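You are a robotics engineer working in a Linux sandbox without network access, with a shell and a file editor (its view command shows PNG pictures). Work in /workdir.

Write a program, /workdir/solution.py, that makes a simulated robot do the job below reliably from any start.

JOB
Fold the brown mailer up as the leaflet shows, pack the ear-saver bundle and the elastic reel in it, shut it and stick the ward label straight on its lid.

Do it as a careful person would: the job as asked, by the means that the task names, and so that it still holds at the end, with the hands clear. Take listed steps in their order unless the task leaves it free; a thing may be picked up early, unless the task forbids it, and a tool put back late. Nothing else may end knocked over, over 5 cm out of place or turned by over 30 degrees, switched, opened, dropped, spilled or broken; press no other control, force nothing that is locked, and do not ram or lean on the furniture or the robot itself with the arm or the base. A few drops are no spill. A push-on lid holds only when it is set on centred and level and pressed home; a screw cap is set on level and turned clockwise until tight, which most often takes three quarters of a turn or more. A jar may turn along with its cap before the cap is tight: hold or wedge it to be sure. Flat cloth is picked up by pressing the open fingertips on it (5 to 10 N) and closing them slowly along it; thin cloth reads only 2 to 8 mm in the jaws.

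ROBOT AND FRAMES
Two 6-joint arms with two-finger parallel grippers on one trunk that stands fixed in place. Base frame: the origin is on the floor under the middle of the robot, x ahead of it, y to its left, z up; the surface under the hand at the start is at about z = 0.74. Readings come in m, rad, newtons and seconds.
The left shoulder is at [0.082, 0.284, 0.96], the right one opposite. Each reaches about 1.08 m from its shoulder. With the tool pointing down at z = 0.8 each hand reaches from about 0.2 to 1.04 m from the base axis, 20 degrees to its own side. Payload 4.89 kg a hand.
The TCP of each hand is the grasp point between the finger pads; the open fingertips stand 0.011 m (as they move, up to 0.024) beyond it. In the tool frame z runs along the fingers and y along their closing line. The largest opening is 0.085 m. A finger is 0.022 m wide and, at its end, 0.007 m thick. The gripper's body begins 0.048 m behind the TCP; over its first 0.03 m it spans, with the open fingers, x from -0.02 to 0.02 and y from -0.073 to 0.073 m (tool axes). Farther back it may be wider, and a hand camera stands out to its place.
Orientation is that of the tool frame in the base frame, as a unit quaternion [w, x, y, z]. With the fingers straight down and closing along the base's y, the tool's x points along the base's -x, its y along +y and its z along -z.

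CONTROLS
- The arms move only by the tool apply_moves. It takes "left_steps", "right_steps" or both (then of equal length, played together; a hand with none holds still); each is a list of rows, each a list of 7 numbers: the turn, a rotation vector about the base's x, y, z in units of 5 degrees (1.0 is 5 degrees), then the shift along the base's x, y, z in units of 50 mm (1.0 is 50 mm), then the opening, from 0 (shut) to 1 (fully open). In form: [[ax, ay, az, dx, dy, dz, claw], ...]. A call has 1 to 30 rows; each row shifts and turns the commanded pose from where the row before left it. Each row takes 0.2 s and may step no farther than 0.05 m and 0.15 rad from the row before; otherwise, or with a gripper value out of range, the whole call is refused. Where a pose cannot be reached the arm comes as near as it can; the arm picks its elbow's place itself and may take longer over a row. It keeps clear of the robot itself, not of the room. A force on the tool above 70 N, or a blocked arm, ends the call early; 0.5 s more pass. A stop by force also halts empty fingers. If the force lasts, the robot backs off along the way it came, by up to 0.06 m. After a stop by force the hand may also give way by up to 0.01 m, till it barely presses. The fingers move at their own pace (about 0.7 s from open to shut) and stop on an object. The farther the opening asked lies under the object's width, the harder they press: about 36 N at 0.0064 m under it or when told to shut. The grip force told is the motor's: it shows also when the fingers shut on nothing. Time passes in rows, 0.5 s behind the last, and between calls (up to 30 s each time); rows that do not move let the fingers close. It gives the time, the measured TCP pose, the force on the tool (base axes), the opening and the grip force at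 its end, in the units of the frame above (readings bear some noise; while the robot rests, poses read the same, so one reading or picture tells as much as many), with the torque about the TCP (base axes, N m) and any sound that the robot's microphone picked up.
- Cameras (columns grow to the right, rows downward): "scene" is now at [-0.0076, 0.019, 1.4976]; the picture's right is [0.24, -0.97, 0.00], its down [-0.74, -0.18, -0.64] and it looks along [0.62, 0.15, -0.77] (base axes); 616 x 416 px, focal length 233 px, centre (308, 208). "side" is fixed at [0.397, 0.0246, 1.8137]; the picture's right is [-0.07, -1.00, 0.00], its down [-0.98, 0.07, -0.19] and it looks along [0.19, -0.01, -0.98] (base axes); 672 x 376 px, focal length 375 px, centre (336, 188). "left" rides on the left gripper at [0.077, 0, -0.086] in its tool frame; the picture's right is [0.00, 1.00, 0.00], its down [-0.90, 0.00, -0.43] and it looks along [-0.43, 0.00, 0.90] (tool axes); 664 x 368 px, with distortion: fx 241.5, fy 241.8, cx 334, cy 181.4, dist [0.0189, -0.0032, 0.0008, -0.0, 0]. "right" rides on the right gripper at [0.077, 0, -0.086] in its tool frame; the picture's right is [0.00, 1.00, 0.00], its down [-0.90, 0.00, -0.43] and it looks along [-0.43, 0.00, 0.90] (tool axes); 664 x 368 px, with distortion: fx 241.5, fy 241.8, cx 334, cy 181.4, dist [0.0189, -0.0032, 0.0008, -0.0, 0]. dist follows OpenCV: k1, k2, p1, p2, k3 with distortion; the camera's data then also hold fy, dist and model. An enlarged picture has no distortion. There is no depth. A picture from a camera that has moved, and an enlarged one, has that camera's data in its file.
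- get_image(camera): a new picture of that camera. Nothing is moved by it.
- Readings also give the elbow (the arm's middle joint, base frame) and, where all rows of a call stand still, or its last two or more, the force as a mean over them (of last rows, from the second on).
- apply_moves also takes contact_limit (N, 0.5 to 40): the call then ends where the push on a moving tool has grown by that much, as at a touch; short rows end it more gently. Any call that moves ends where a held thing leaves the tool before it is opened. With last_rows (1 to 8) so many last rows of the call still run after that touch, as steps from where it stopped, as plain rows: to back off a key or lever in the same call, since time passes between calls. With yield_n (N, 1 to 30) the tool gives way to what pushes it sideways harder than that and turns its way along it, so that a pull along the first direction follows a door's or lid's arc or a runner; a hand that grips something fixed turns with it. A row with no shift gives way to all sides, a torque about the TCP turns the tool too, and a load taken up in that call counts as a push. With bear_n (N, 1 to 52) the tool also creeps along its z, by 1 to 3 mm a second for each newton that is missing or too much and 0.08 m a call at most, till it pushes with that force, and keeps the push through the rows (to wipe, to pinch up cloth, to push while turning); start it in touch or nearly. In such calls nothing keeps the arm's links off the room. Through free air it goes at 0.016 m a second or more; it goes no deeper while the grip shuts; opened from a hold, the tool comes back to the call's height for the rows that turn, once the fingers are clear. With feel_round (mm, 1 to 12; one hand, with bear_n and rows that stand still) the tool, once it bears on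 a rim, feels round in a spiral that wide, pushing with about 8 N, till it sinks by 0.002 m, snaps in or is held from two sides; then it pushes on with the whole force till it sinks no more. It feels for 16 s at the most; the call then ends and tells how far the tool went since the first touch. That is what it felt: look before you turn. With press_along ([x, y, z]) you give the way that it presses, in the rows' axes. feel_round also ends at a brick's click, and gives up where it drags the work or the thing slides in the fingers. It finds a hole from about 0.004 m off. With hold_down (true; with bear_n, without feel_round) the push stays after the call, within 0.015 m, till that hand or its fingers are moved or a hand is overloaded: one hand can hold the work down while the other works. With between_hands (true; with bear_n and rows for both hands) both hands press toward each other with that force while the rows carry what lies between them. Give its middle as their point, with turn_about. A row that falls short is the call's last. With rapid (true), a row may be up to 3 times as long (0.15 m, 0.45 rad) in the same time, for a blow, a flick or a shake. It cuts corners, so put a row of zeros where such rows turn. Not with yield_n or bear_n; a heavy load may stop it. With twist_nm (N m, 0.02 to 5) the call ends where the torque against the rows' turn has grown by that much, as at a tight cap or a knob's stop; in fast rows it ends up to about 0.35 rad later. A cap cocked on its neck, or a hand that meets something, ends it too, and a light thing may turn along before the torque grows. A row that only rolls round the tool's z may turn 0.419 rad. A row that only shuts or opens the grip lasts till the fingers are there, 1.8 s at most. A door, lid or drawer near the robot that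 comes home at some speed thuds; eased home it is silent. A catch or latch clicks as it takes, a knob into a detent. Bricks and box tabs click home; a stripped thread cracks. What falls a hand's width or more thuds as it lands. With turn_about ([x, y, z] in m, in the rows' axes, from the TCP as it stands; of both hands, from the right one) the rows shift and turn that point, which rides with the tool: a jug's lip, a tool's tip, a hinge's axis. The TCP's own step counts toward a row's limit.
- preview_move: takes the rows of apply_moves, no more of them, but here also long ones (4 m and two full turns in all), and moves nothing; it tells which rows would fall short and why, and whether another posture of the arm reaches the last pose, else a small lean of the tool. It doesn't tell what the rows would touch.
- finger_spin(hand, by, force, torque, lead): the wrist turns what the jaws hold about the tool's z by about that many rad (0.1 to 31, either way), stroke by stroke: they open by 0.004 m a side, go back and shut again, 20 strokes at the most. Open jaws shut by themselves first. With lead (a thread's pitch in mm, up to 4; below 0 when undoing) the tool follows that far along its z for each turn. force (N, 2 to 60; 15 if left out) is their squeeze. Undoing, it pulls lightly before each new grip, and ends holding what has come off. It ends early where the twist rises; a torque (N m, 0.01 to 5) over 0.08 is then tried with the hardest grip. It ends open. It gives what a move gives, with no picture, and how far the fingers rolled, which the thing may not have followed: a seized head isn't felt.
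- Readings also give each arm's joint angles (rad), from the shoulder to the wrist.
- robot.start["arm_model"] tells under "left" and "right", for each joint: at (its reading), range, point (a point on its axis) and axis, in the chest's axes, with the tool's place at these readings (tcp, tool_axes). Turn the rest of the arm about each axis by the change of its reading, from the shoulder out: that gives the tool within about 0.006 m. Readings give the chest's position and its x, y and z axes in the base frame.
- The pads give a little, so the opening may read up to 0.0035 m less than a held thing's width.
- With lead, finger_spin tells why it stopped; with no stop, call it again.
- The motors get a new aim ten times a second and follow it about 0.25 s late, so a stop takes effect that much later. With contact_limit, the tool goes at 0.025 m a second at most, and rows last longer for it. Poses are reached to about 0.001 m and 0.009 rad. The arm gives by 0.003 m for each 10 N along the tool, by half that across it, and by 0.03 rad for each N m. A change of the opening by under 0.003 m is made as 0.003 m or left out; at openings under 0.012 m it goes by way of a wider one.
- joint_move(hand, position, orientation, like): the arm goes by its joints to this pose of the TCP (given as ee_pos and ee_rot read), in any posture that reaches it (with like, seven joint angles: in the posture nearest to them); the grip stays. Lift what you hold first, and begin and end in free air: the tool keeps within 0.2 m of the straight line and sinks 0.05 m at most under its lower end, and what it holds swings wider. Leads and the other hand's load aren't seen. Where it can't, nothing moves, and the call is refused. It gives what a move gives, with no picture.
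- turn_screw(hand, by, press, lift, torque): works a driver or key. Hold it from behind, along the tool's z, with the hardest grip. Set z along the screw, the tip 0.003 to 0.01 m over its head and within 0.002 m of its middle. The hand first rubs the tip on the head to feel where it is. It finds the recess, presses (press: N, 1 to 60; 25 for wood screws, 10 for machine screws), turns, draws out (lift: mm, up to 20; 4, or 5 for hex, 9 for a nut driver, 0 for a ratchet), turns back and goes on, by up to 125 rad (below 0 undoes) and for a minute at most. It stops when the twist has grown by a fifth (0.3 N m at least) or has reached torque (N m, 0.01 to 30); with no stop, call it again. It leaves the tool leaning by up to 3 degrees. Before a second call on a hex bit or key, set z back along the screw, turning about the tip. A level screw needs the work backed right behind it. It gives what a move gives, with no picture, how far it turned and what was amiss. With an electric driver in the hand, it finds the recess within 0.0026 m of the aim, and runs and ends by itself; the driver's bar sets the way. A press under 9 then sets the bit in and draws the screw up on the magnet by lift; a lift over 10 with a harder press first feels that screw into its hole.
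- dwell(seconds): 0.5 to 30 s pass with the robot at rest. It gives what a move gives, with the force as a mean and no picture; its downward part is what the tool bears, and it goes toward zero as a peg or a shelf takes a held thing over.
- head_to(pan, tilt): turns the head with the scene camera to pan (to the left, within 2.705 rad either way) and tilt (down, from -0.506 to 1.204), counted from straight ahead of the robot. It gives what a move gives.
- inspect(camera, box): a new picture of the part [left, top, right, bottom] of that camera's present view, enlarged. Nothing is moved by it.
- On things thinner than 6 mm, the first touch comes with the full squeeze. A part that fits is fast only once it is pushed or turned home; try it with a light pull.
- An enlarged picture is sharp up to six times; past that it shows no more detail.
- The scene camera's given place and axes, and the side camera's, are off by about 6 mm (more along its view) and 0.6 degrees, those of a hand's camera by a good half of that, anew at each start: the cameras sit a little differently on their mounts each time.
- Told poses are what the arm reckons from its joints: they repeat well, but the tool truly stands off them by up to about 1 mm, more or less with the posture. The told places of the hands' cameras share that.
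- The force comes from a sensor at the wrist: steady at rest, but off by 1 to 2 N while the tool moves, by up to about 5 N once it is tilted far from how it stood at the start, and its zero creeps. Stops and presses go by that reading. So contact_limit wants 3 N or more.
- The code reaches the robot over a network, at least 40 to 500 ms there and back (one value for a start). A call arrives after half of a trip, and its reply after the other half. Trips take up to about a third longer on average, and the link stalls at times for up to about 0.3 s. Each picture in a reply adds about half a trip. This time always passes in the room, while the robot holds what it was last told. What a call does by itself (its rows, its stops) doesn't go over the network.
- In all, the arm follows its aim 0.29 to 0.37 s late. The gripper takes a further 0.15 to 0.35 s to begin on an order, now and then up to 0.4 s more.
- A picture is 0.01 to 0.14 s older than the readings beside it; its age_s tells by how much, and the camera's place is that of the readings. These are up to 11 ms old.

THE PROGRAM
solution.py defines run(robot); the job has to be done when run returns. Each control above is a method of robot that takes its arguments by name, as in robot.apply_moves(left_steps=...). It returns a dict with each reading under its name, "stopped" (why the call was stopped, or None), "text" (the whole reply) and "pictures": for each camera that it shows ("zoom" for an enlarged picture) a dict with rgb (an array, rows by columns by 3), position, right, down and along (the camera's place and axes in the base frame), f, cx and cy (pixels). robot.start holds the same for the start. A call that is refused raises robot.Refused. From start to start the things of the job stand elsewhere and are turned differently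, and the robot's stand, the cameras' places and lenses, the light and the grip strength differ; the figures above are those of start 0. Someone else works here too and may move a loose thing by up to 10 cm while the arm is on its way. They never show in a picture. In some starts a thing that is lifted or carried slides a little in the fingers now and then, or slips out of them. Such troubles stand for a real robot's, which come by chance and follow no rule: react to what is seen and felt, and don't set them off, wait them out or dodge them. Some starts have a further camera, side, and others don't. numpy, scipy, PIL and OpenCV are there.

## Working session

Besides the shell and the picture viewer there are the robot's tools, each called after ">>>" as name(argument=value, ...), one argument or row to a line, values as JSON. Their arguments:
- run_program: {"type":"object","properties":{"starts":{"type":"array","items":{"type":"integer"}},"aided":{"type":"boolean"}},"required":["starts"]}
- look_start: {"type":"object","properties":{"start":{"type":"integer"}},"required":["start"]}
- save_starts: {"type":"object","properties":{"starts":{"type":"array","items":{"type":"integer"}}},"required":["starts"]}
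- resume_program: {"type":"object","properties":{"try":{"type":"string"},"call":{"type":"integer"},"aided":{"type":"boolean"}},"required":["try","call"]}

Start 0 reads:
time: 0.0
left_ee_pos: [0.514, 0.3576, 1.0235]
left_ee_rot: [0.001, 0.0, 1.0, 0.0]
left_force: [0.0, 0.0, 0.0]
left_ft_torque: [0.0, 0.0, 0.0]
left_width: 0.0852
left_grasp_force: 0.0
left_joint angles: [-0.161, -0.086, 0.0, 1.962, 1.88, 1.571, -0.161]
left_elbow: [0.0249, 0.4071, 1.383]
right_ee_pos: [0.5497, -0.1088, 1.0654]
right_ee_rot: [-0.001, -0.002, 1.0, 0.001]
right_force: [0.0, 0.0, 0.0]
right_ft_torque: [0.0, 0.0, 0.0]
right_width: 0.0852
right_grasp_force: 0.1
right_joint angles: [0.332, 0.187, 0.0, 1.564, 1.751, 1.569, 0.33]
right_elbow: [0.132, -0.388, 1.3781]
chest position: [0.0002, 0.0002, 0.96]
chest axes: [[1.0, 0.0004, 0.0], [-0.0004, 1.0, 0.0], [0.0, 0.0, 1.0]]
head pan, tilt: [0.237, 0.873]
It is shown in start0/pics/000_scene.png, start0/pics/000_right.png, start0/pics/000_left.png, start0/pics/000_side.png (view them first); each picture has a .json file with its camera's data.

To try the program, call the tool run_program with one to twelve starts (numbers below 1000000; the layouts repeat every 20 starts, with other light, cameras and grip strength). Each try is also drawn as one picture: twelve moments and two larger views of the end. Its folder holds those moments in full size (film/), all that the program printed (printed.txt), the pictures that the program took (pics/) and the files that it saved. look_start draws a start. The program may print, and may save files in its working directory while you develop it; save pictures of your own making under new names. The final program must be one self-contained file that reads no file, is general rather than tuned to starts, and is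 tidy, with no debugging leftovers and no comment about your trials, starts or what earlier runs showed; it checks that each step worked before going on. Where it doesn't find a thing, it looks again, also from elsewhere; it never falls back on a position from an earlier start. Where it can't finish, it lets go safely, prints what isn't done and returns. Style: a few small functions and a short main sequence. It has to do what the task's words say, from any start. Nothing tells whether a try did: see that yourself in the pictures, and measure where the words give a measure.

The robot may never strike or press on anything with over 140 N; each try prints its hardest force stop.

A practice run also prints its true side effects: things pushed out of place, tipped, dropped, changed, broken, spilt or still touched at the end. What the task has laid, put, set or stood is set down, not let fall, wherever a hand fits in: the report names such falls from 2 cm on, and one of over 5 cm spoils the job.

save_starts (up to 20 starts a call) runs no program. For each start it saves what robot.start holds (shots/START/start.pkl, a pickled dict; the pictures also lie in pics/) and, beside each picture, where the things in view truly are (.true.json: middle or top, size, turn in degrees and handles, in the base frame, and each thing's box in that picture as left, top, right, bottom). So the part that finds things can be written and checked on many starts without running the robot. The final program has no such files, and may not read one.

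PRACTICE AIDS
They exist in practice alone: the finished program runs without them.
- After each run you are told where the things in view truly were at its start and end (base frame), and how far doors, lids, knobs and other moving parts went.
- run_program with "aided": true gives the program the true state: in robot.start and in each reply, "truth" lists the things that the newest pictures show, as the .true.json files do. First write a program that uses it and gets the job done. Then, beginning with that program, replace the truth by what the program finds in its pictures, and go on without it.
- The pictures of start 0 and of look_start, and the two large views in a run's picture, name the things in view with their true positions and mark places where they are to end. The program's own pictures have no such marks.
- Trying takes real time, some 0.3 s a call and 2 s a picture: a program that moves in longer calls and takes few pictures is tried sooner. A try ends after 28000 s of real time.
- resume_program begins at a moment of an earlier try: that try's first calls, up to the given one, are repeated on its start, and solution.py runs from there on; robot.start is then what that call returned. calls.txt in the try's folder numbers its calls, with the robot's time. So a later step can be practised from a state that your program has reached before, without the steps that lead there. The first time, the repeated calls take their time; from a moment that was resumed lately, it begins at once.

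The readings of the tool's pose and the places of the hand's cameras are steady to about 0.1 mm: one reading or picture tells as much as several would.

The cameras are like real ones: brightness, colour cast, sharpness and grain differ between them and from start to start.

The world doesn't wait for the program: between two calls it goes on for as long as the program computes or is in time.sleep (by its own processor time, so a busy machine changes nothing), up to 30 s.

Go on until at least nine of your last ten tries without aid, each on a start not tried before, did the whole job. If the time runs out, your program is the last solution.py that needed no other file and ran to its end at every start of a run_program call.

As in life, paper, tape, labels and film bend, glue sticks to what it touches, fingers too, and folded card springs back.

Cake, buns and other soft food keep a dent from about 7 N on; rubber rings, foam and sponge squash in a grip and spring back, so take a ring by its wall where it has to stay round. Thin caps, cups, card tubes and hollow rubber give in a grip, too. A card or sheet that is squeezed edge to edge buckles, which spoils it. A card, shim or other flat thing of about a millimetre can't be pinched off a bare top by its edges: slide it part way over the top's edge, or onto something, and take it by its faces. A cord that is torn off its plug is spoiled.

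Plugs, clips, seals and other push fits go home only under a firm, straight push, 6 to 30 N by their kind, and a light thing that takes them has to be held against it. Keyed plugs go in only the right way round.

```bash
cd /workdir; ls -laR . | head -60; cat start0/pics/*.json; nproc; free -g; python3 -V
```

```text
.:
total 16
drwxr-xr-x  4 agent agent 4096 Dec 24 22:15 .
drwxr-xr-x 22 root  root  4096 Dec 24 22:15 ..
drwxr-xr-x  2 agent agent 4096 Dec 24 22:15 pics
drwxr-xr-x  3 agent agent 4096 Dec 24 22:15 start0

./pics:
total 8
drwxr-xr-x 2 agent agent 4096 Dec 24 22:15 .
drwxr-xr-x 4 agent agent 4096 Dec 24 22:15 ..

./start0:
total 12
drwxr-xr-x 3 agent agent 4096 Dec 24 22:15 .
drwxr-xr-x 4 agent agent 4096 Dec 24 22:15 ..
drwxr-xr-x 2 agent agent 4096 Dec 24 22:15 pics

./start0/pics:
total 1540
drwxr-xr-x 2 agent agent   4096 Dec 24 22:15 .
drwxr-xr-x 3 agent agent   4096 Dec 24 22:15 ..
-rw-r--r-- 1 agent agent    271 Jan  1  1970 000_left.json
-rw-r--r-- 1 agent agent 318590 Jan  1  1970 000_left.png
-rw-r--r-- 1 agent agent    271 Jan  1  1970 000_right.json
-rw-r--r-- 1 agent agent 374895 Jan  1  1970 000_right.png
-rw-r--r-- 1 agent agent    197 Jan  1  1970 000_scene.json
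-rw-r--r-- 1 agent agent 412325 Jan  1  1970 000_scene.png
-rw-r--r-- 1 agent agent    194 Jan  1  1970 000_side.json
-rw-r--r-- 1 agent agent 442031 Jan  1  1970 000_side.png
{"position": [0.4367, 0.3577, 1.1092], "right": [-0.0004, 1.0, 0.0001], "down": [0.9011, 0.0004, 0.4336], "along": [0.4336, 0.0003, -0.9011], "f": 241.5, "cx": 334.0, "cy": 181.4, "fy": 241.8, "dist": [0.0189, -0.0032, 0.0008, -0.0, 0], "model": "radial", "age_s": 0.018}{"position": [0.4731, -0.1091, 1.1515], "right": [-0.004, 1.0, 0.0009], "down": [0.9027, 0.0032, 0.4303], "along": [0.4303, 0.0025, -0.9027], "f": 241.5, "cx": 334.0, "cy": 181.4, "fy": 241.8, "dist": [0.0189, -0.0032, 0.0008, -0.0, 0], "model": "radial", "age_s": 0.034}{"position": [-0.0076, 0.019, 1.4976], "right": [0.236, -0.9718, 0.0], "down": [-0.7448, -0.1809, -0.6423], "along": [0.6241, 0.1516, -0.7665], "f": 232.6, "cx": 308.0, "cy": 208.0, "age_s": 0.041}{"position": [0.397, 0.0246, 1.8137], "right": [-0.0698, -0.9976, 0.0], "down": [-0.98, 0.0685, -0.1867], "along": [0.1863, -0.013, -0.9824], "f": 374.9, "cx": 336.0, "cy": 188.0, "age_s": 0.04}2
               total        used        free      shared  buff/cache   available
Mem:               3           0           3           0           0           3
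Swap:              0           0           0
Python 3.13.15
```

View /workdir/start0/pics/000_scene.png

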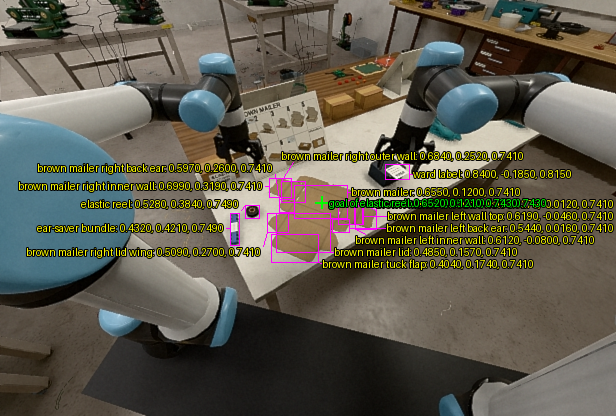

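View /workdir/start0/pics/000_right.png

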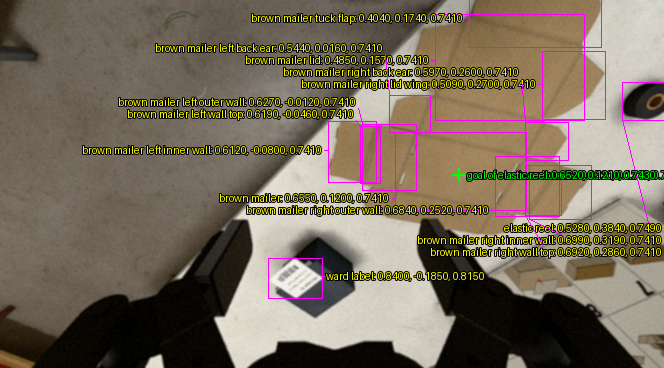

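View /workdir/start0/pics/000_left.png

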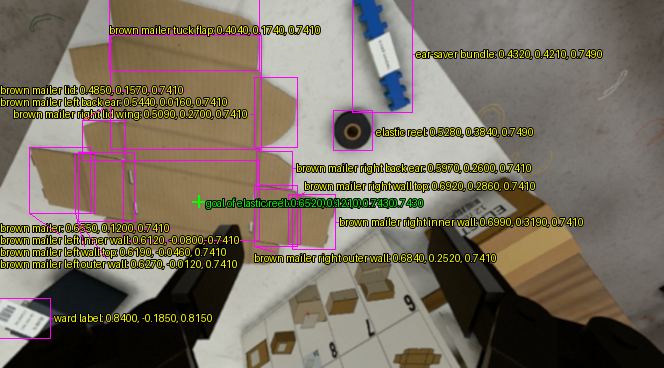

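View /workdir/start0/pics/000_side.png

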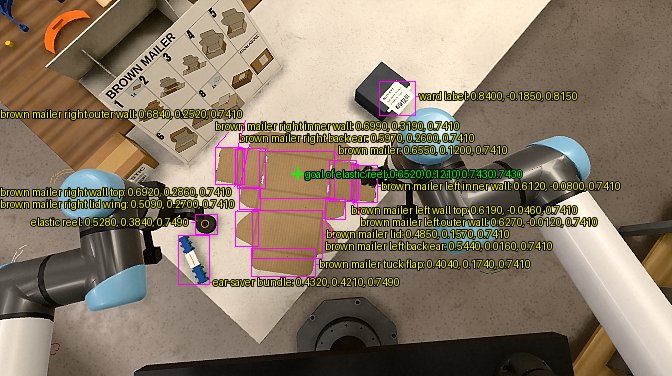

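>>> save_starts(
  starts=[0,1,2,3,4,5,6,7,8,9,10,11,12,13,14,15,16,17,18,19],
)

```text
shots/0: start.pkl, pics/000_scene.true.json, pics/000_right.true.json, pics/000_left.true.json, pics/000_side.true.json
shots/1: start.pkl, pics/000_scene.true.json, pics/000_right.true.json, pics/000_left.true.json, pics/000_side.true.json
shots/2: start.pkl, pics/000_scene.true.json, pics/000_right.true.json, pics/000_left.true.json, pics/000_side.true.json
shots/3: start.pkl, pics/000_scene.true.json, pics/000_right.true.json, pics/000_left.true.json, pics/000_side.true.json
shots/4: start.pkl, pics/000_scene.true.json, pics/000_right.true.json, pics/000_left.true.json, pics/000_side.true.json
shots/5: start.pkl, pics/000_scene.true.json, pics/000_right.true.json, pics/000_left.true.json, pics/000_side.true.json
shots/6: start.pkl, pics/000_scene.true.json, pics/000_right.true.json, pics/000_left.true.json, pics/000_side.true.json
shots/7: start.pkl, pics/000_scene.true.json, pics/000_right.true.json, pics/000_left.true.json, pics/000_side.true.json
shots/8: start.pkl, pics/000_scene.true.json, pics/000_right.true.json, pics/000_left.true.json, pics/000_side.true.json
shots/9: start.pkl, pics/000_scene.true.json, pics/000_right.true.json, pics/000_left.true.json, pics/000_side.true.json
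shots/10: start.pkl, pics/000_scene.true.json, pics/000_right.true.json, pics/000_left.true.json, pics/000_side.true.json
shots/11: start.pkl, pics/000_scene.true.json, pics/000_right.true.json, pics/000_left.true.json, pics/000_side.true.json
shots/12: start.pkl, pics/000_scene.true.json, pics/000_right.true.json, pics/000_left.true.json, pics/000_side.true.json
shots/13: start.pkl, pics/000_scene.true.json, pics/000_right.true.json, pics/000_left.true.json, pics/000_side.true.json
shots/14: start.pkl, pics/000_scene.true.json, pics/000_right.true.json, pics/000_left.true.json, pics/000_side.true.json
shots/15: start.pkl, pics/000_scene.true.json, pics/000_right.true.json, pics/000_left.true.json, pics/000_side.true.json
shots/16: start.pkl, pics/000_scene.true.json, pics/000_right.true.json, pics/000_left.true.json, pics/000_side.true.json
shots/17: start.pkl, pics/000_scene.true.json, pics/000_right.true.json, pics/000_left.true.json, pics/000_side.true.json
shots/18: start.pkl, pics/000_scene.true.json, pics/000_right.true.json, pics/000_left.true.json, pics/000_side.true.json
shots/19: start.pkl, pics/000_scene.true.json, pics/000_right.true.json, pics/000_left.true.json, pics/000_side.true.json
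```

```bash
cd /workdir; ls -R shots | head -40; cat shots/0/pics/*scene.true.json; pip list 2>/dev/null
```

```text
shots:
0
1
10
11
12
13
14
15
16
17
18
19
2
3
4
5
6
7
8
9

shots/0:
pics
start.pkl

shots/0/pics:
000_left.json
000_left.png
000_left.true.json
000_right.json
000_right.png
000_right.true.json
000_scene.json
000_scene.png
000_scene.true.json
000_side.json
000_side.png
000_side.true.json

{"time_s": 0.0, "things": [{"name": "brown mailer", "centre": [0.655, 0.12, 0.741], "size": [0.206, 0.113, 0.003], "yaw": 78.0, "tilt": 0, "foot_top_z": [0.74, 0.743], "box": [294, 185, 347, 218]}, {"name": "ear-saver bundle", "centre": [0.432, 0.421, 0.749], "size": [0.14, 0.028, 0.019], "yaw": 24.0, "tilt": 0, "foot_top_z": [0.74, 0.759], "box": [230, 213, 239, 245]}, {"name": "brown mailer inside", "top": [0.652, 0.121, 0.743], "size": [0.162, 0.086], "yaw": 78.0}, {"name": "elastic reel", "centre": [0.528, 0.384, 0.749], "size": [0.054, 0.054, 0.019], "yaw": -62.0, "tilt": 0, "foot_top_z": [0.74, 0.759], "box": [245, 205, 259, 218]}, {"name": "ward label", "centre": [0.84, -0.185, 0.815], "size": [0.076, 0.07, 0.0], "yaw": -45.0, "tilt": 0, "foot_top_z": [0.815, 0.816], "box": [385, 164, 409, 179]}, {"name": "brown mailer right lid wing", "centre": [0.509, 0.27, 0.741], "handles": [[0.503, 0.294, 0.741]], "moves": "turns", "axis": [0.98, -0.21, 0.0], "pivot": [0.506, 0.246, 0.741], "now": 0.0, "shut_open": [90.0, 0.0], "box": [267, 213, 288, 232]}, {"name": "brown mailer right back ear", "centre": [0.597, 0.26, 0.741], "handles": [[0.605, 0.278, 0.741]], "moves": "turns", "axis": [0.98, -0.21, 0.0], "pivot": [0.59, 0.236, 0.741], "now": 0.0, "shut_open": [90.0, 0.0], "box": [279, 199, 294, 212]}, {"name": "brown mailer left inner wall", "centre": [0.612, -0.08, 0.741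], "handles": [[0.607, -0.102, 0.741]], "moves": "turns", "axis": [-0.98, 0.21, 0.0], "pivot": [0.619, -0.049, 0.741], "now": 0.0, "shut_open": [90.0, 0.0], "box": [355, 206, 376, 229]}, {"name": "brown mailer left wall top", "centre": [0.619, -0.046, 0.741], "moves": "turns", "axis": [-0.98, 0.21, 0.0], "pivot": [0.62, -0.043, 0.741], "now": 0.0, "shut_open": [90.0, 0.0], "box": [354, 205, 363, 224]}, {"name": "brown mailer right inner wall", "centre": [0.699, 0.319, 0.741], "handles": [[0.704, 0.342, 0.741]], "moves": "turns", "axis": [0.98, -0.21, 0.0], "pivot": [0.692, 0.289, 0.741], "now": 0.0, "shut_open": [90.0, 0.0], "box": [269, 178, 291, 197]}, {"name": "brown mailer right wall top", "centre": [0.692, 0.286, 0.741], "moves": "turns", "axis": [0.98, -0.21, 0.0], "pivot": [0.691, 0.282, 0.741], "now": 0.0, "shut_open": [90.0, 0.0]}, {"name": "brown mailer right outer wall", "centre": [0.684, 0.252, 0.741], "moves": "turns", "axis": [0.98, -0.21, 0.0], "pivot": [0.677, 0.221, 0.741], "now": -0.0, "shut_open": [90.0, 0.0], "box": [281, 181, 305, 202]}, {"name": "brown mailer left outer wall", "centre": [0.627, -0.012, 0.741], "moves": "turns", "axis": [-0.98, 0.21, 0.0], "pivot": [0.633, 0.019, 0.741], "now": -0.0, "shut_open": [90.0, 0.0], "box": [338, 200, 362, 224]}, {"name": "brown mailer lid", "centre": [0.485, 0.157, 0.741], "moves": "turns", "axis": [0.21, 0.98, 0.0], "pivot": [0.539, 0.145, 0.741], "now": -0.0, "shut_open": [90.0, 0.0], "box": [276, 213, 330, 252]}, {"name": "brown mailer left back ear", "centre": [0.544, 0.016, 0.741], "handles": [[0.544, -0.004, 0.741]], "moves": "turns", "axis": [-0.98, 0.21, 0.0], "pivot": [0.547, 0.041, 0.741], "now": 0.0, "shut_open": [90.0, 0.0], "box": [332, 219, 349, 232]}, {"name": "brown mailer tuck flap", "centre":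 [0.404, 0.174, 0.741], "handles": [[0.385, 0.179, 0.741]], "moves": "turns", "axis": [0.21, 0.98, 0.0], "pivot": [0.432, 0.168, 0.741], "now": -0.0, "shut_open": [90.0, 0.0], "box": [271, 234, 318, 262]}]}
```

```bash
cd /workdir; python3 - <<'E'
import json,glob,pickle,numpy as np
for s in range(20):
    T={}
    for f in glob.glob(f'shots/{s}/pics/*.true.json'):
        for t in json.load(open(f))['things']: T[t['name']]=t
    print('---',s)
    for n,t in T.items():
        if n.startswith('brown mailer ') and 'inside' not in n: continue
        print('  ',n,t.get('centre',t.get('top')),t.get('size'),t.get('yaw'),t.get('tilt'),t.get('foot_top_z'))
d=pickle.load(open('shots/0/start.pkl','rb'))
for k,v in d.items():
    if k!='pictures': print(k,v)
E
```

```text
--- 0
   brown mailer [0.655, 0.12, 0.741] [0.206, 0.113, 0.003] 78.0 0 [0.74, 0.743]
   ear-saver bundle [0.432, 0.421, 0.749] [0.14, 0.028, 0.019] 24.0 0 [0.74, 0.759]
   brown mailer inside [0.652, 0.121, 0.743] [0.162, 0.086] 78.0 None None
   elastic reel [0.528, 0.384, 0.749] [0.054, 0.054, 0.019] -62.0 0 [0.74, 0.759]
   ward label [0.84, -0.185, 0.815] [0.076, 0.07, 0.0] -45.0 0 [0.815, 0.816]
--- 1
   brown mailer [0.607, -0.133, 0.741] [0.206, 0.113, 0.003] -45.0 0 [0.74, 0.743]
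   ear-saver bundle [0.463, 0.137, 0.749] [0.14, 0.028, 0.019] -53.0 0 [0.74, 0.759]
   brown mailer inside [0.609, -0.13, 0.743] [0.162, 0.086] -45.0 None None
   elastic reel [0.637, 0.224, 0.749] [0.054, 0.054, 0.019] 166.0 0 [0.74, 0.759]
   ward label [0.874, -0.198, 0.815] [0.076, 0.07, 0.0] -75.0 0 [0.815, 0.816]
--- 2
   brown mailer [0.617, -0.036, 0.741] [0.206, 0.113, 0.003] 25.0 0 [0.74, 0.743]
   ear-saver bundle [0.781, 0.238, 0.749] [0.14, 0.028, 0.019] 101.0 0 [0.74, 0.759]
   brown mailer inside [0.616, -0.032, 0.743] [0.162, 0.086] 25.0 None None
   elastic reel [0.634, 0.296, 0.749] [0.054, 0.054, 0.019] -39.0 0 [0.74, 0.759]
   ward label [0.732, -0.345, 0.815] [0.076, 0.07, 0.0] -116.0 0 [0.815, 0.816]
   label feeder [0.776, -0.366, 0.777] [0.12, 0.118, 0.075] -116.0 0 [0.74, 0.815]
--- 3
   brown mailer [0.332, -0.404, 0.741] [0.206, 0.113, 0.003] -76.0 0 [0.74, 0.743]
   ear-saver bundle [0.3, -0.061, 0.749] [0.14, 0.028, 0.019] -128.0 0 [0.74, 0.759]
   brown mailer inside [0.336, -0.403, 0.743] [0.162, 0.086] -76.0 None None
   elastic reel [0.514, -0.084, 0.749] [0.054, 0.054, 0.019] -74.0 0 [0.74, 0.759]
   ward label [0.501, -0.752, 0.815] [0.076, 0.07, 0.0] -54.0 0 [0.815, 0.816]
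   label feeder [0.54, -0.724, 0.777] [0.12, 0.118, 0.075] -54.0 0 [0.74, 0.815]
   leaflet [0.782, -0.427, 0.873] [0.42, 0.193, 0.265] -92.0 0 [0.74, 1.005]
--- 4
   brown mailer [0.655, 0.111, 0.741] [0.206, 0.113, 0.003] -67.0 0 [0.74, 0.743]
   ear-saver bundle [0.416, 0.267, 0.749] [0.14, 0.028, 0.019] -156.0 0 [0.74, 0.759]
   brown mailer inside [0.659, 0.113, 0.743] [0.162, 0.086] -67.0 None None
   elastic reel [0.516, 0.424, 0.749] [0.054, 0.054, 0.019] -49.0 0 [0.74, 0.759]
   ward label [0.894, -0.133, 0.815] [0.076, 0.07, 0.0] -76.0 0 [0.815, 0.816]
--- 5
   brown mailer [0.598, -0.018, 0.741] [0.206, 0.113, 0.003] -62.0 0 [0.74, 0.743]
   ear-saver bundle [0.405, 0.177, 0.749] [0.14, 0.028, 0.019] -76.0 0 [0.74, 0.759]
   brown mailer inside [0.602, -0.016, 0.743] [0.162, 0.086] -62.0 None None
   elastic reel [0.499, 0.27, 0.749] [0.054, 0.054, 0.019] 144.0 0 [0.74, 0.759]
   ward label [0.895, -0.205, 0.815] [0.076, 0.07, 0.0] -66.0 0 [0.815, 0.816]
   small stock carton [0.7, 0.544, 0.785] [0.16, 0.11, 0.09] -45.0 0 [0.74, 0.83]
--- 6
   brown mailer [0.487, -0.344, 0.741] [0.206, 0.113, 0.003] -83.0 0 [0.74, 0.743]
   ear-saver bundle [0.702, -0.015, 0.749] [0.14, 0.028, 0.019] -1.0 0 [0.74, 0.759]
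   brown mailer inside [0.491, -0.343, 0.743] [0.162, 0.086] -83.0 None None
   elastic reel [0.577, -0.093, 0.749] [0.054, 0.054, 0.019] 73.0 0 [0.74, 0.759]
   ward label [0.564, -0.657, 0.815] [0.076, 0.07, 0.0] -111.0 0 [0.815, 0.816]
   label feeder [0.609, -0.674, 0.777] [0.12, 0.118, 0.075] -111.0 0 [0.74, 0.815]
--- 7
   brown mailer [0.704, -0.059, 0.741] [0.206, 0.113, 0.003] 20.0 0 [0.74, 0.743]
   ear-saver bundle [0.41, 0.151, 0.749] [0.14, 0.028, 0.019] -7.0 0 [0.74, 0.759]
   brown mailer inside [0.703, -0.055, 0.743] [0.162, 0.086] 20.0 None None
   elastic reel [0.704, 0.297, 0.749] [0.054, 0.054, 0.019] -171.0 0 [0.74, 0.759]
   ward label [0.916, -0.299, 0.815] [0.076, 0.07, 0.0] -39.0 0 [0.815, 0.816]
   small stock carton [0.806, 0.509, 0.785] [0.16, 0.11, 0.09] -45.0 0 [0.74, 0.83]
--- 8
   brown mailer [0.658, -0.007, 0.741] [0.206, 0.113, 0.003] -36.0 0 [0.74, 0.743]
   ear-saver bundle [0.498, 0.345, 0.749] [0.14, 0.028, 0.019] 109.0 0 [0.74, 0.759]
   brown mailer inside [0.661, -0.004, 0.743] [0.162, 0.086] -36.0 None None
   elastic reel [0.743, 0.418, 0.749] [0.054, 0.054, 0.019] 103.0 0 [0.74, 0.759]
   ward label [0.892, -0.279, 0.815] [0.076, 0.07, 0.0] -8.0 0 [0.815, 0.816]
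--- 9
   brown mailer [0.737, 0.006, 0.741] [0.206, 0.113, 0.003] -57.0 0 [0.74, 0.743]
   ear-saver bundle [0.705, 0.285, 0.749] [0.14, 0.028, 0.019] 14.0 0 [0.74, 0.759]
   brown mailer inside [0.74, 0.008, 0.743] [0.162, 0.086] -57.0 None None
   elastic reel [0.579, 0.334, 0.749] [0.054, 0.054, 0.019] -4.0 0 [0.74, 0.759]
   ward label [0.976, -0.242, 0.815] [0.076, 0.07, 0.0] -31.0 0 [0.815, 0.816]
--- 10
   brown mailer [0.573, -0.02, 0.741] [0.206, 0.113, 0.003] -17.0 0 [0.74, 0.743]
   ear-saver bundle [0.369, 0.138, 0.749] [0.14, 0.028, 0.019] 25.0 0 [0.74, 0.759]
   brown mailer inside [0.574, -0.017, 0.743] [0.162, 0.086] -17.0 None None
   elastic reel [0.434, 0.276, 0.749] [0.054, 0.054, 0.019] 69.0 0 [0.74, 0.759]
   ward label [0.901, -0.295, 0.815] [0.076, 0.07, 0.0] -30.0 0 [0.815, 0.816]
   label feeder [0.925, -0.253, 0.777] [0.12, 0.118, 0.075] -30.0 0 [0.74, 0.815]
   small stock carton [0.7, 0.474, 0.785] [0.16, 0.11, 0.09] -45.0 0 [0.74, 0.83]
--- 11
   brown mailer [0.409, -0.354, 0.741] [0.206, 0.113, 0.003] -150.0 0 [0.74, 0.743]
   ear-saver bundle [0.382, -0.084, 0.749] [0.14, 0.028, 0.019] -46.0 0 [0.74, 0.759]
   brown mailer inside [0.411, -0.357, 0.743] [0.162, 0.086] -150.0 None None
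   elastic reel [0.52, -0.039, 0.749] [0.054, 0.054, 0.019] -13.0 0 [0.74, 0.759]
   ward label [0.295, -0.737, 0.815] [0.076, 0.07, 0.0] -57.0 0 [0.815, 0.816]
   label feeder [0.335, -0.711, 0.777] [0.12, 0.118, 0.075] -57.0 0 [0.74, 0.815]
--- 12
   brown mailer [0.424, -0.432, 0.741] [0.206, 0.113, 0.003] -103.0 0 [0.74, 0.743]
   ear-saver bundle [0.333, -0.112, 0.749] [0.14, 0.028, 0.019] 51.0 0 [0.74, 0.759]
   brown mailer inside [0.428, -0.433, 0.743] [0.162, 0.086] -103.0 None None
   elastic reel [0.635, -0.163, 0.749] [0.054, 0.054, 0.019] -76.0 0 [0.74, 0.759]
   ward label [0.466, -0.745, 0.815] [0.076, 0.07, 0.0] -76.0 0 [0.815, 0.816]
   label feeder [0.512, -0.734, 0.777] [0.12, 0.118, 0.075] -76.0 0 [0.74, 0.815]
--- 13
   brown mailer [0.359, -0.42, 0.741] [0.206, 0.113, 0.003] -101.0 0 [0.74, 0.743]
   ear-saver bundle [0.278, -0.131, 0.749] [0.14, 0.028, 0.019] 75.0 0 [0.74, 0.759]
   brown mailer inside [0.363, -0.421, 0.743] [0.162, 0.086] -101.0 None None
   elastic reel [0.436, -0.109, 0.749] [0.054, 0.054, 0.019] -175.0 0 [0.74, 0.759]
   ward label [0.363, -0.816, 0.815] [0.076, 0.07, 0.0] -101.0 0 [0.815, 0.816]
--- 14
   brown mailer [0.561, -0.001, 0.741] [0.206, 0.113, 0.003] -65.0 0 [0.74, 0.743]
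   ear-saver bundle [0.587, 0.301, 0.749] [0.14, 0.028, 0.019] 50.0 0 [0.74, 0.759]
   brown mailer inside [0.564, 0.001, 0.743] [0.162, 0.086] -65.0 None None
   elastic reel [0.515, 0.365, 0.749] [0.054, 0.054, 0.019] -49.0 0 [0.74, 0.759]
   ward label [0.782, -0.295, 0.815] [0.076, 0.07, 0.0] -75.0 0 [0.815, 0.816]
   small stock carton [0.7, 0.544, 0.785] [0.16, 0.11, 0.09] -45.0 0 [0.74, 0.83]
   leaflet [0.918, 0.241, 0.873] [0.42, 0.193, 0.265] -44.0 0 [0.74, 1.005]
--- 15
   brown mailer [0.704, -0.053, 0.741] [0.206, 0.113, 0.003] 83.0 0 [0.74, 0.743]
   ear-saver bundle [0.589, 0.207, 0.749] [0.14, 0.028, 0.019] -157.0 0 [0.74, 0.759]
   brown mailer inside [0.7, -0.053, 0.743] [0.162, 0.086] 83.0 None None
   elastic reel [0.453, 0.218, 0.749] [0.054, 0.054, 0.019] -2.0 0 [0.74, 0.759]
   ward label [0.937, -0.301, 0.815] [0.076, 0.07, 0.0] -67.0 0 [0.815, 0.816]
   small stock carton [0.735, 0.438, 0.785] [0.16, 0.11, 0.09] -45.0 0 [0.74, 0.83]
--- 16
   brown mailer [0.596, -0.005, 0.741] [0.206, 0.113, 0.003] -34.0 0 [0.74, 0.743]
   ear-saver bundle [0.477, 0.223, 0.749] [0.14, 0.028, 0.019] 88.0 0 [0.74, 0.759]
   brown mailer inside [0.599, -0.002, 0.743] [0.162, 0.086] -34.0 None None
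   elastic reel [0.654, 0.331, 0.749] [0.054, 0.054, 0.019] 51.0 0 [0.74, 0.759]
   ward label [0.968, -0.222, 0.815] [0.076, 0.07, 0.0] -10.0 0 [0.815, 0.816]
   small stock carton [0.771, 0.544, 0.785] [0.16, 0.11, 0.09] -45.0 0 [0.74, 0.83]
   leaflet [0.96, 0.281, 0.873] [0.42, 0.193, 0.265] -49.0 0 [0.74, 1.005]
--- 17
   brown mailer [0.6, -0.079, 0.741] [0.206, 0.113, 0.003] -17.0 0 [0.74, 0.743]
   ear-saver bundle [0.386, 0.08, 0.749] [0.14, 0.028, 0.019] 46.0 0 [0.74, 0.759]
   brown mailer inside [0.601, -0.075, 0.743] [0.162, 0.086] -17.0 None None
   elastic reel [0.302, 0.121, 0.749] [0.054, 0.054, 0.019] -177.0 0 [0.74, 0.759]
   ward label [0.881, -0.221, 0.815] [0.076, 0.07, 0.0] -31.0 0 [0.815, 0.816]
   small stock carton [0.7, 0.474, 0.785] [0.16, 0.11, 0.09] -45.0 0 [0.74, 0.83]
--- 18
   brown mailer [0.679, -0.145, 0.741] [0.206, 0.113, 0.003] -23.0 0 [0.74, 0.743]
   ear-saver bundle [0.413, 0.127, 0.749] [0.14, 0.028, 0.019] 115.0 0 [0.74, 0.759]
   brown mailer inside [0.681, -0.141, 0.743] [0.162, 0.086] -23.0 None None
   elastic reel [0.483, 0.216, 0.749] [0.054, 0.054, 0.019] 97.0 0 [0.74, 0.759]
   ward label [0.88, -0.427, 0.815] [0.076, 0.07, 0.0] -16.0 0 [0.815, 0.816]
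--- 19
   brown mailer [0.592, -0.087, 0.741] [0.206, 0.113, 0.003] -51.0 0 [0.74, 0.743]
   ear-saver bundle [0.576, 0.174, 0.749] [0.14, 0.028, 0.019] -131.0 0 [0.74, 0.759]
   brown mailer inside [0.595, -0.085, 0.743] [0.162, 0.086] -51.0 None None
   elastic reel [0.395, 0.162, 0.749] [0.054, 0.054, 0.019] 111.0 0 [0.74, 0.759]
   ward label [0.859, -0.359, 0.815] [0.076, 0.07, 0.0] -59.0 0 [0.815, 0.816]
   leaflet [0.941, 0.17, 0.873] [0.42, 0.193, 0.265] -43.0 0 [0.74, 1.005]
   small stock carton [0.7, 0.474, 0.785] [0.16, 0.11, 0.09] -45.0 0 [0.74, 0.83]
stopped None
text time: 0.0
left_ee_pos: [0.514, 0.3576, 1.0235]
left_ee_rot: [0.001, 0.0, 1.0, 0.0]
left_force: [0.0, 0.0, 0.0]
left_ft_torque: [0.0, 0.0, 0.0]
left_width: 0.0852
left_grasp_force: 0.0
left_joint angles: [-0.161, -0.086, 0.0, 1.962, 1.88, 1.571, -0.161]
left_elbow: [0.0249, 0.4071, 1.383]
right_ee_pos: [0.5497, -0.1088, 1.0654]
right_ee_rot: [-0.001, -0.002, 1.0, 0.001]
right_force: [0.0, 0.0, 0.0]
right_ft_torque: [0.0, 0.0, 0.0]
right_width: 0.0852
right_grasp_force: 0.1
right_joint angles: [0.332, 0.187, 0.0, 1.564, 1.751, 1.569, 0.33]
right_elbow: [0.132, -0.388, 1.3781]
chest position: [0.0002, 0.0002, 0.96]
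chest axes: [[1.0, 0.0004, 0.0], [-0.0004, 1.0, 0.0], [0.0, 0.0, 1.0]]
head pan, tilt: [0.237, 0.873]
time 0.0
left_ee_pos [0.514, 0.3576, 1.0235]
left_ee_rot [0.001, 0.0, 1.0, 0.0]
left_force [0.0, 0.0, 0.0]
left_ft_torque [0.0, 0.0, 0.0]
left_width 0.0852
left_grasp_force 0.0
left_joint angles [-0.161, -0.086, 0.0, 1.962, 1.88, 1.571, -0.161]
left_elbow [0.0249, 0.4071, 1.383]
right_ee_pos [0.5497, -0.1088, 1.0654]
right_ee_rot [-0.001, -0.002, 1.0, 0.001]
right_force [0.0, 0.0, 0.0]
right_ft_torque [0.0, 0.0, 0.0]
right_width 0.0852
right_grasp_force 0.1
right_joint angles [0.332, 0.187, 0.0, 1.564, 1.751, 1.569, 0.33]
right_elbow [0.132, -0.388, 1.3781]
chest position [0.0002, 0.0002, 0.96]
chest axes [[1.0, 0.0004, 0.0], [-0.0004, 1.0, 0.0], [0.0, 0.0, 1.0]]
head pan, tilt [0.237, 0.873]
arm_model {'left': {'at': [-0.1597, -0.085, 0.0, 1.96175, 1.8792, 1.57045, -0.16057], 'range': [[-2.96706, 2.96706], [-1.65806, 1.95477], [0.0, 0.0], [0.03491, 2.86234], [-1.15192, 4.76475], [-2.96706, 2.96706], [-3.05433, 3.05433]], 'point': [[0.06, 0.42, 0.0], [0.082, 0.2838, 0.0], [0.082, 0.2838, 0.0], [0.0255, 0.4073, 0.4235], [0.3945, 0.4668, 0.3054], [0.4147, 0.3414, 0.3054], [0.5137, 0.3573, 0.2056]], 'axis': [[0.0, 0.0, -1.0], [-0.1591, 0.9873, 0.0], [0.0, 0.0, 0.0], [-0.1591, 0.9873, 0.0], [0.1591, -0.9873, 0.0], [0.9873, 0.1591, 0.0025], [-0.0025, 0.0, 1.0]], 'slides': [False, False, False, False, False, False, False], 'tcp': [0.5141, 0.3573, 0.0636], 'tool_axes': [[-1.0, 0.0009, -0.0025], [0.0009, 1.0, 0.0], [0.0025, 0.0, -1.0]]}, 'right': {'at': [0.33214, 0.18658, 0.0, 1.56399, 1.74969, 1.5694, 0.32969], 'range': [[-2.96706, 2.96706], [-1.65806, 1.95477], [0.0, 0.0], [0.03491, 2.86234], [-1.15192, 4.76475], [-2.96706, 2.96706], [-3.05433, 3.05433]], 'point': [[0.06, -0.42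, 0.0], [0.015, -0.2895, 0.0], [0.015, -0.2895, 0.0], [0.1323, -0.3877, 0.4176], [0.4969, -0.2619, 0.3475], [0.4554, -0.1418, 0.3475], [0.5498, -0.1091, 0.2474]], 'axis': [[0.0, 0.0, 1.0], [-0.3261, 0.9453, 0.0], [0.0, 0.0, 0.0], [-0.3261, 0.9453, 0.0], [0.3261, -0.9453, 0.0], [-0.9453, -0.3261, 0.0009], [-0.0013, 0.001, -1.0]], 'slides': [False, False, False, False, False, False, False], 'tcp': [0.5497, -0.109, 0.1054], 'tool_axes': [[-1.0, -0.0025, 0.0013], [-0.0025, 1.0, 0.001], [-0.0013, 0.001, -1.0]]}}
```

```bash
cd /workdir; python3 - <<'E'
from PIL import Image
for k in range(2):
    W=Image.new('RGB',(672*3,376*4))
    for i in range(10):
        im=Image.open(f'shots/{k*10+i}/pics/000_side.png')
        W.paste(im,(672*(i%3),376*(i//3)))
    W.save(f'/tmp/side{k}.png')
E
```

```text
(no output)
```

View /tmp/side0.png

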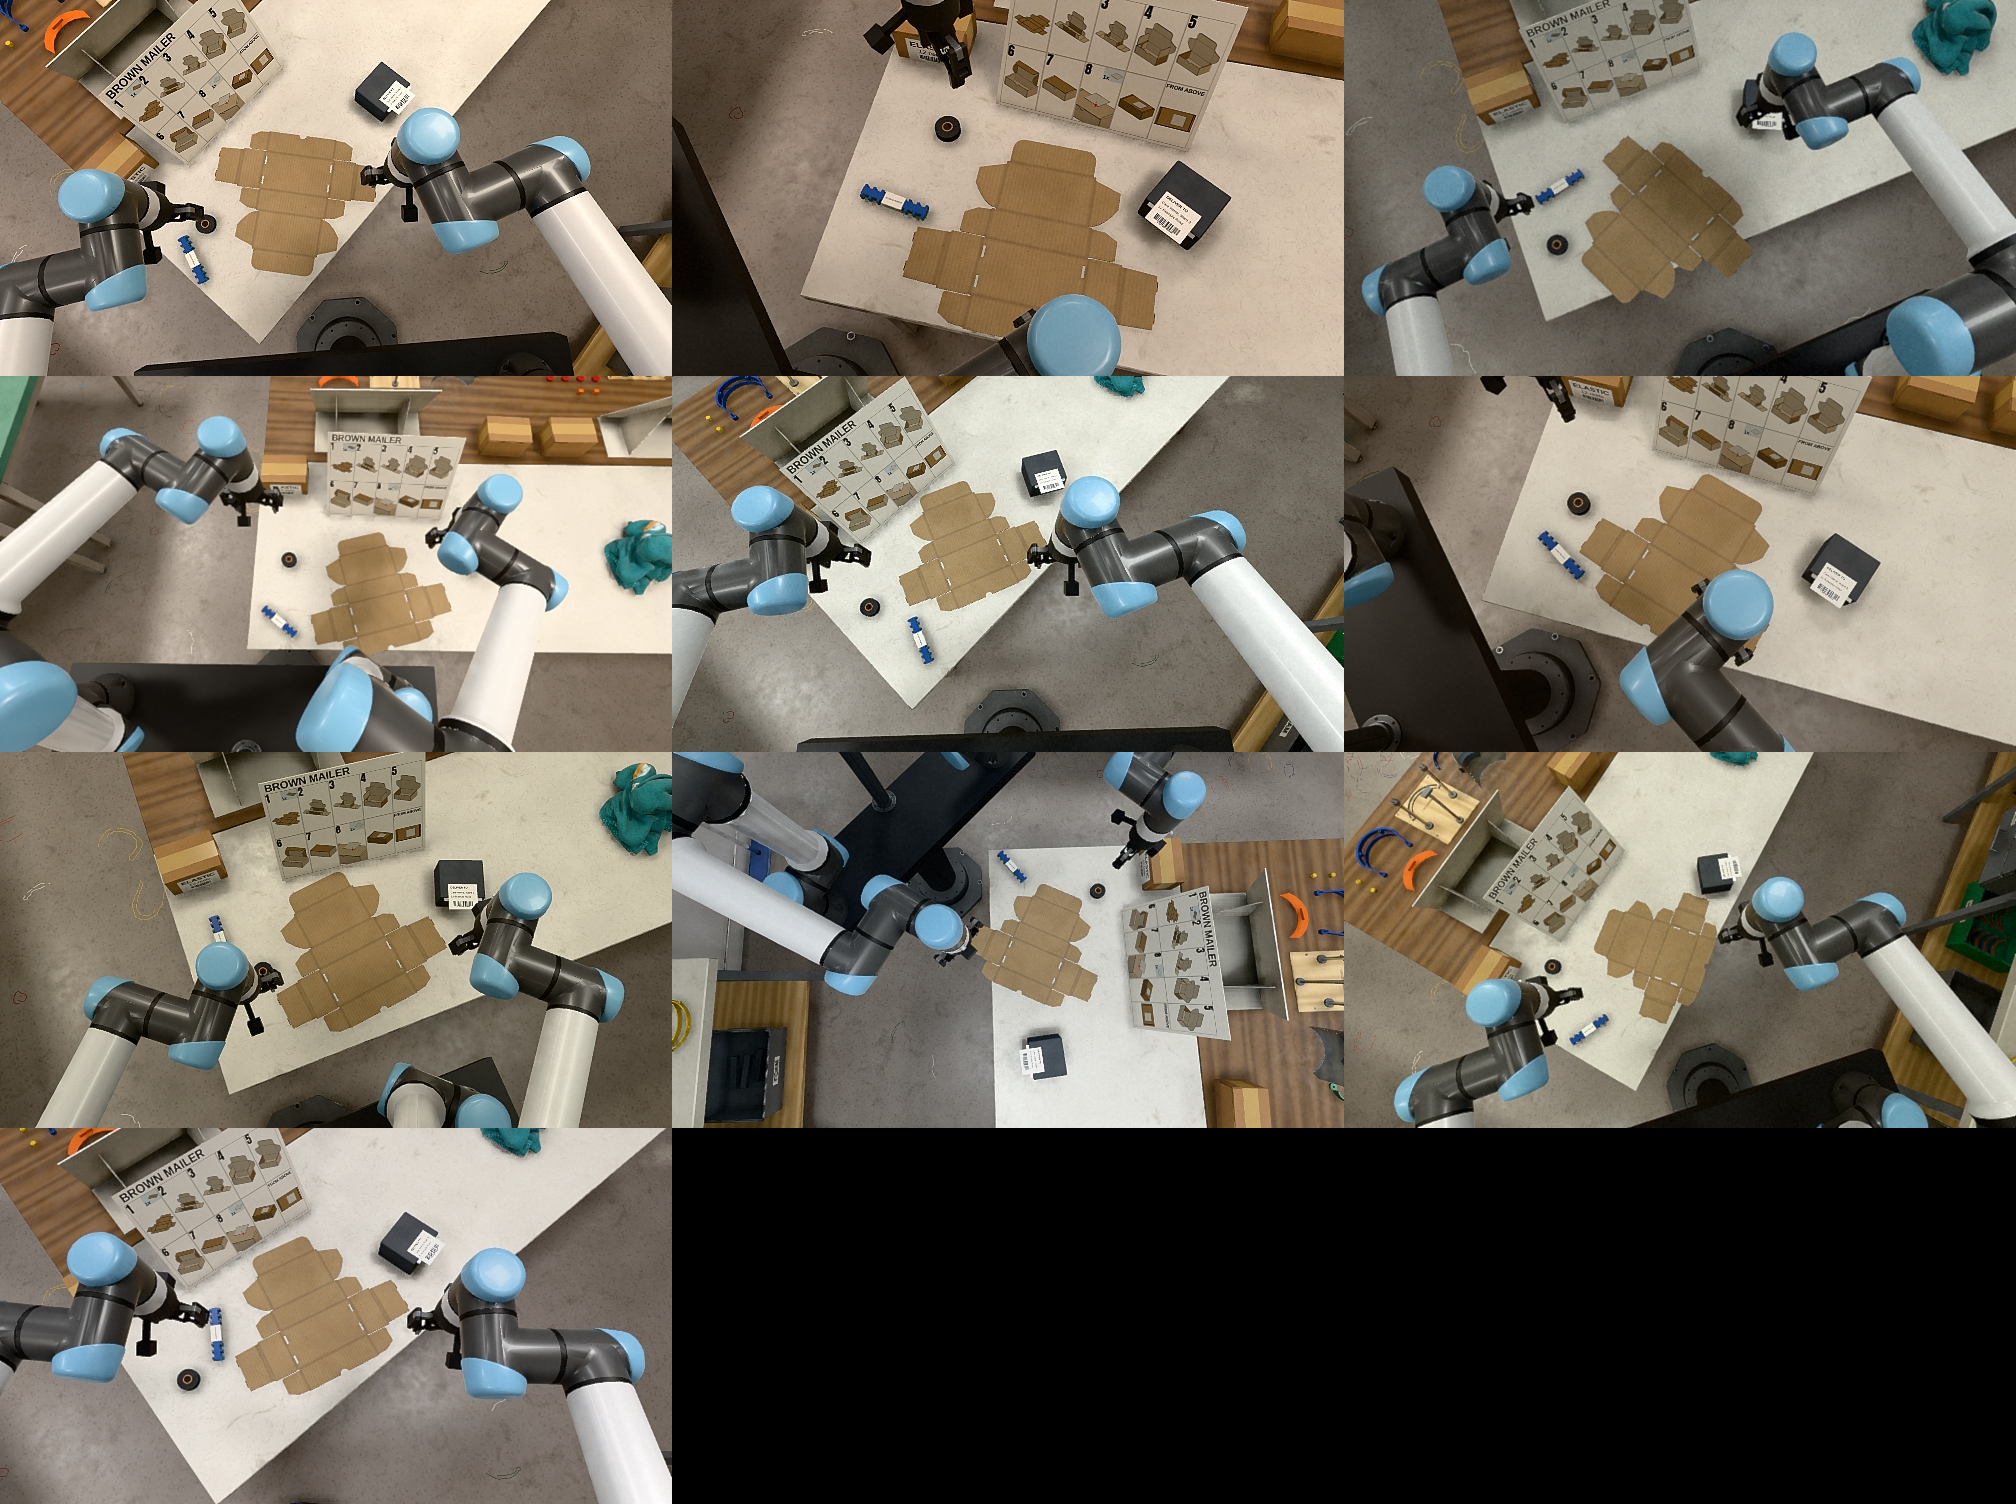

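View /tmp/side1.png

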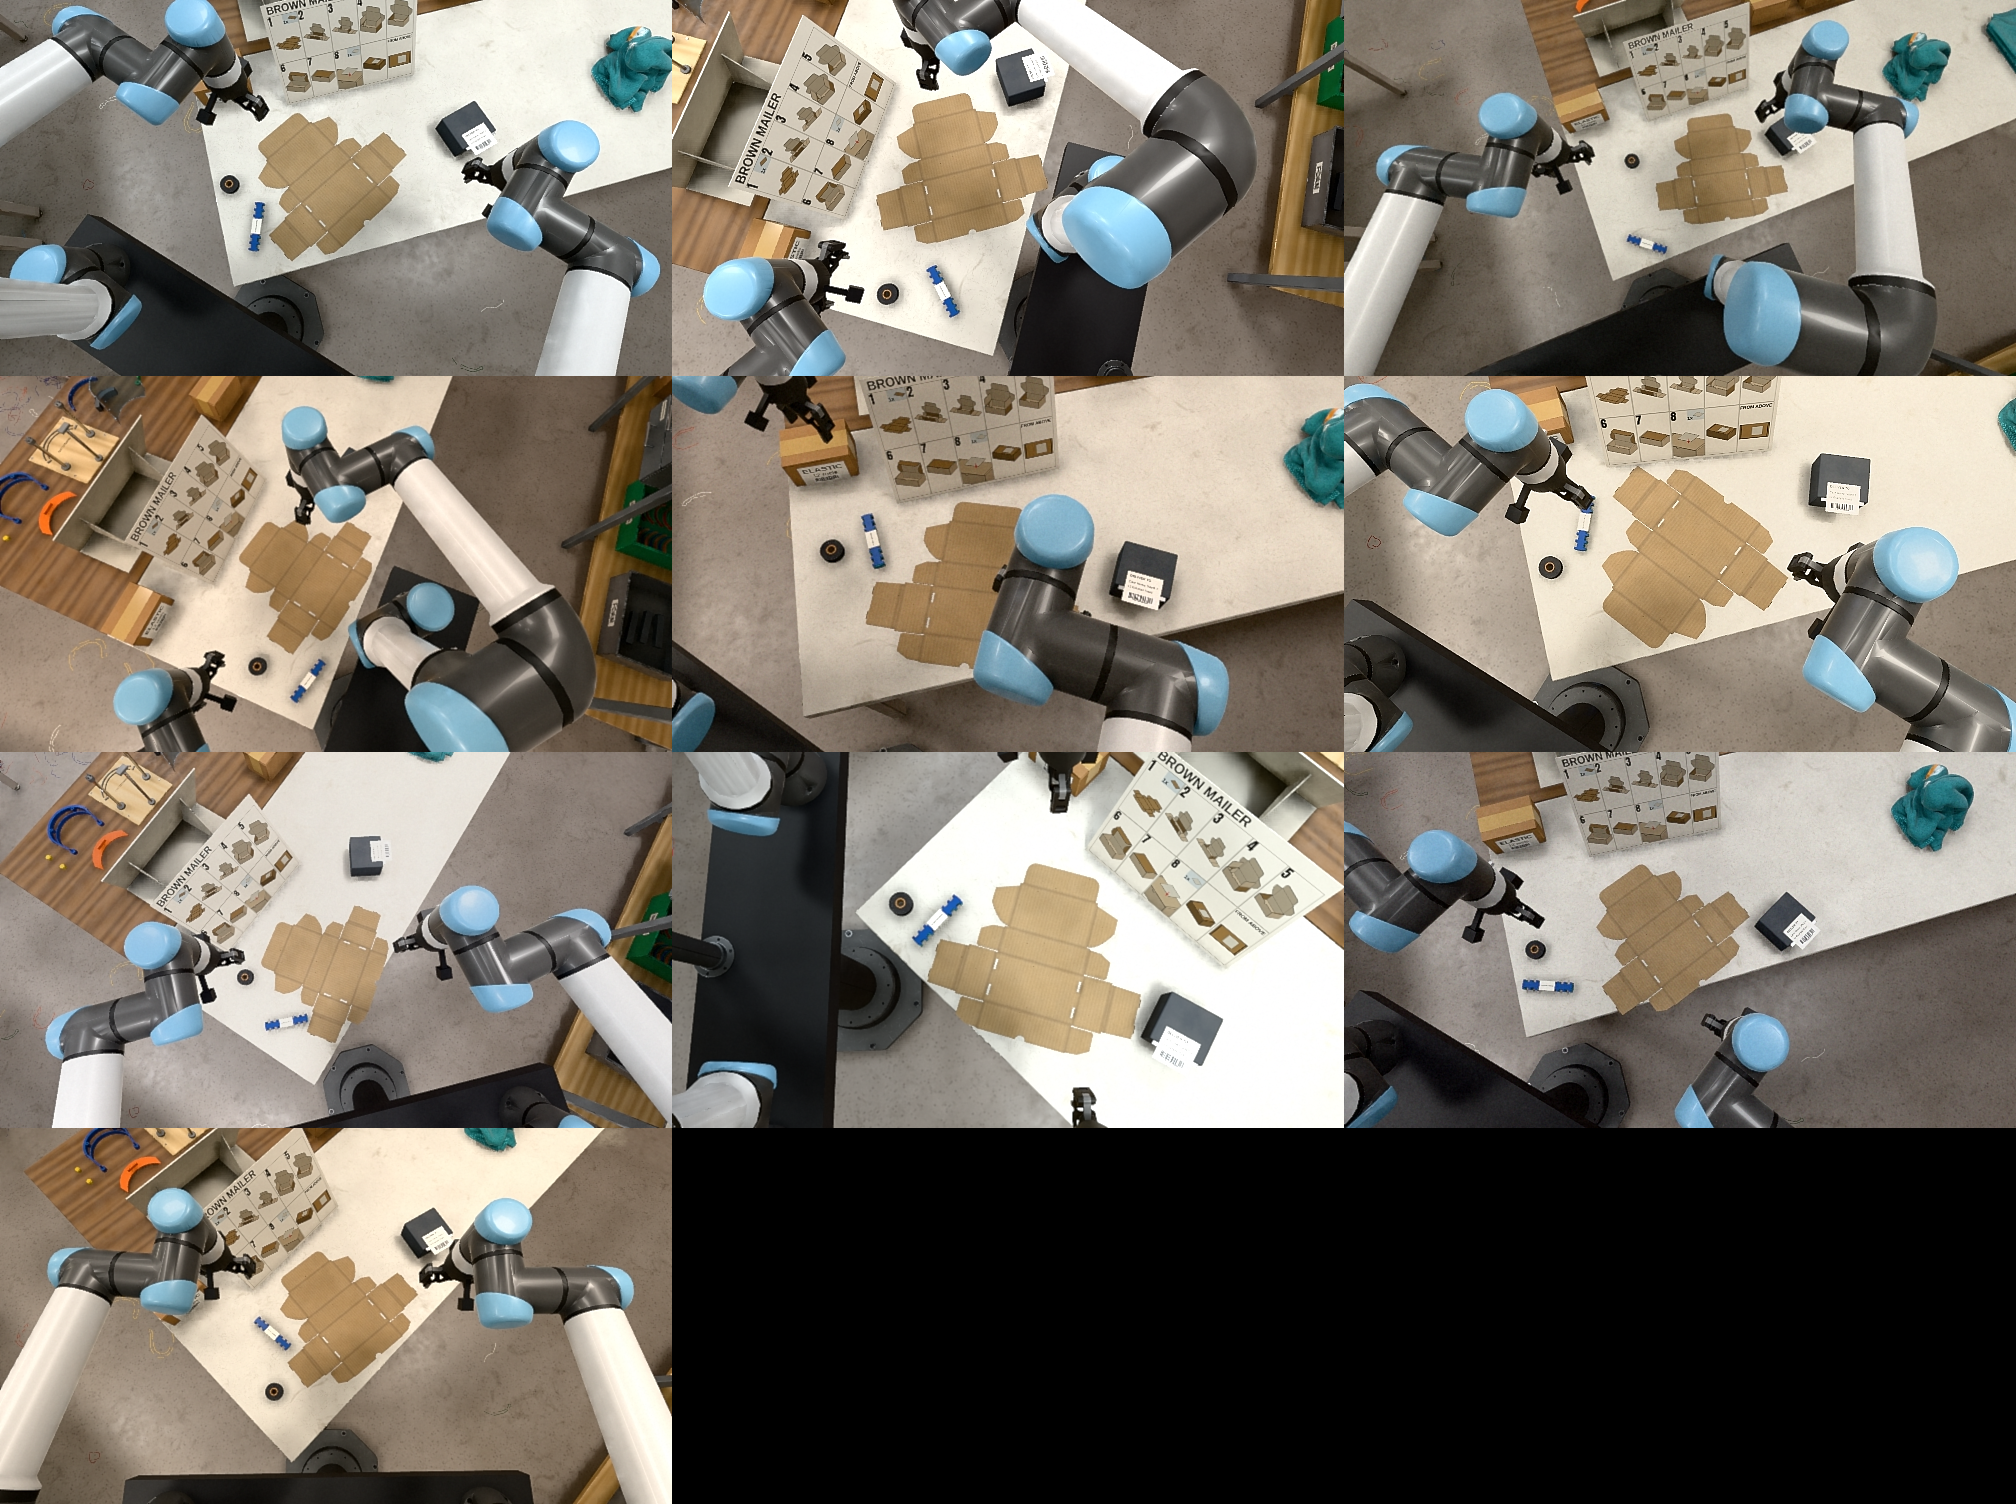

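```bash
cd /workdir; cat > solution.py <<'E'
import numpy as np
from PIL import Image
def run(robot):
    def sv(r,n): Image.fromarray(r['pictures']['zoom']['rgb']).save(n); print(n, r['pictures']['zoom']['rgb'].shape)
    for i,b in enumerate([[325,0,450,70],[440,0,565,80],[320,50,445,130],[430,60,555,150]]):
        sv(robot.inspect(camera='side',box=b),f'leaf{i}.png')
    sv(robot.inspect(camera='side',box=[220,130,500,345]),f'blank.png')
    sv(robot.inspect(camera='side',box=[450,150,570,260]),f'label.png')
    r=robot.dwell(seconds=0.5)
    print(r['text'])
    print(robot.start.keys())
    import json
    print(json.dumps(robot.start.get('truth')))
E
```

```text
(no output)
```

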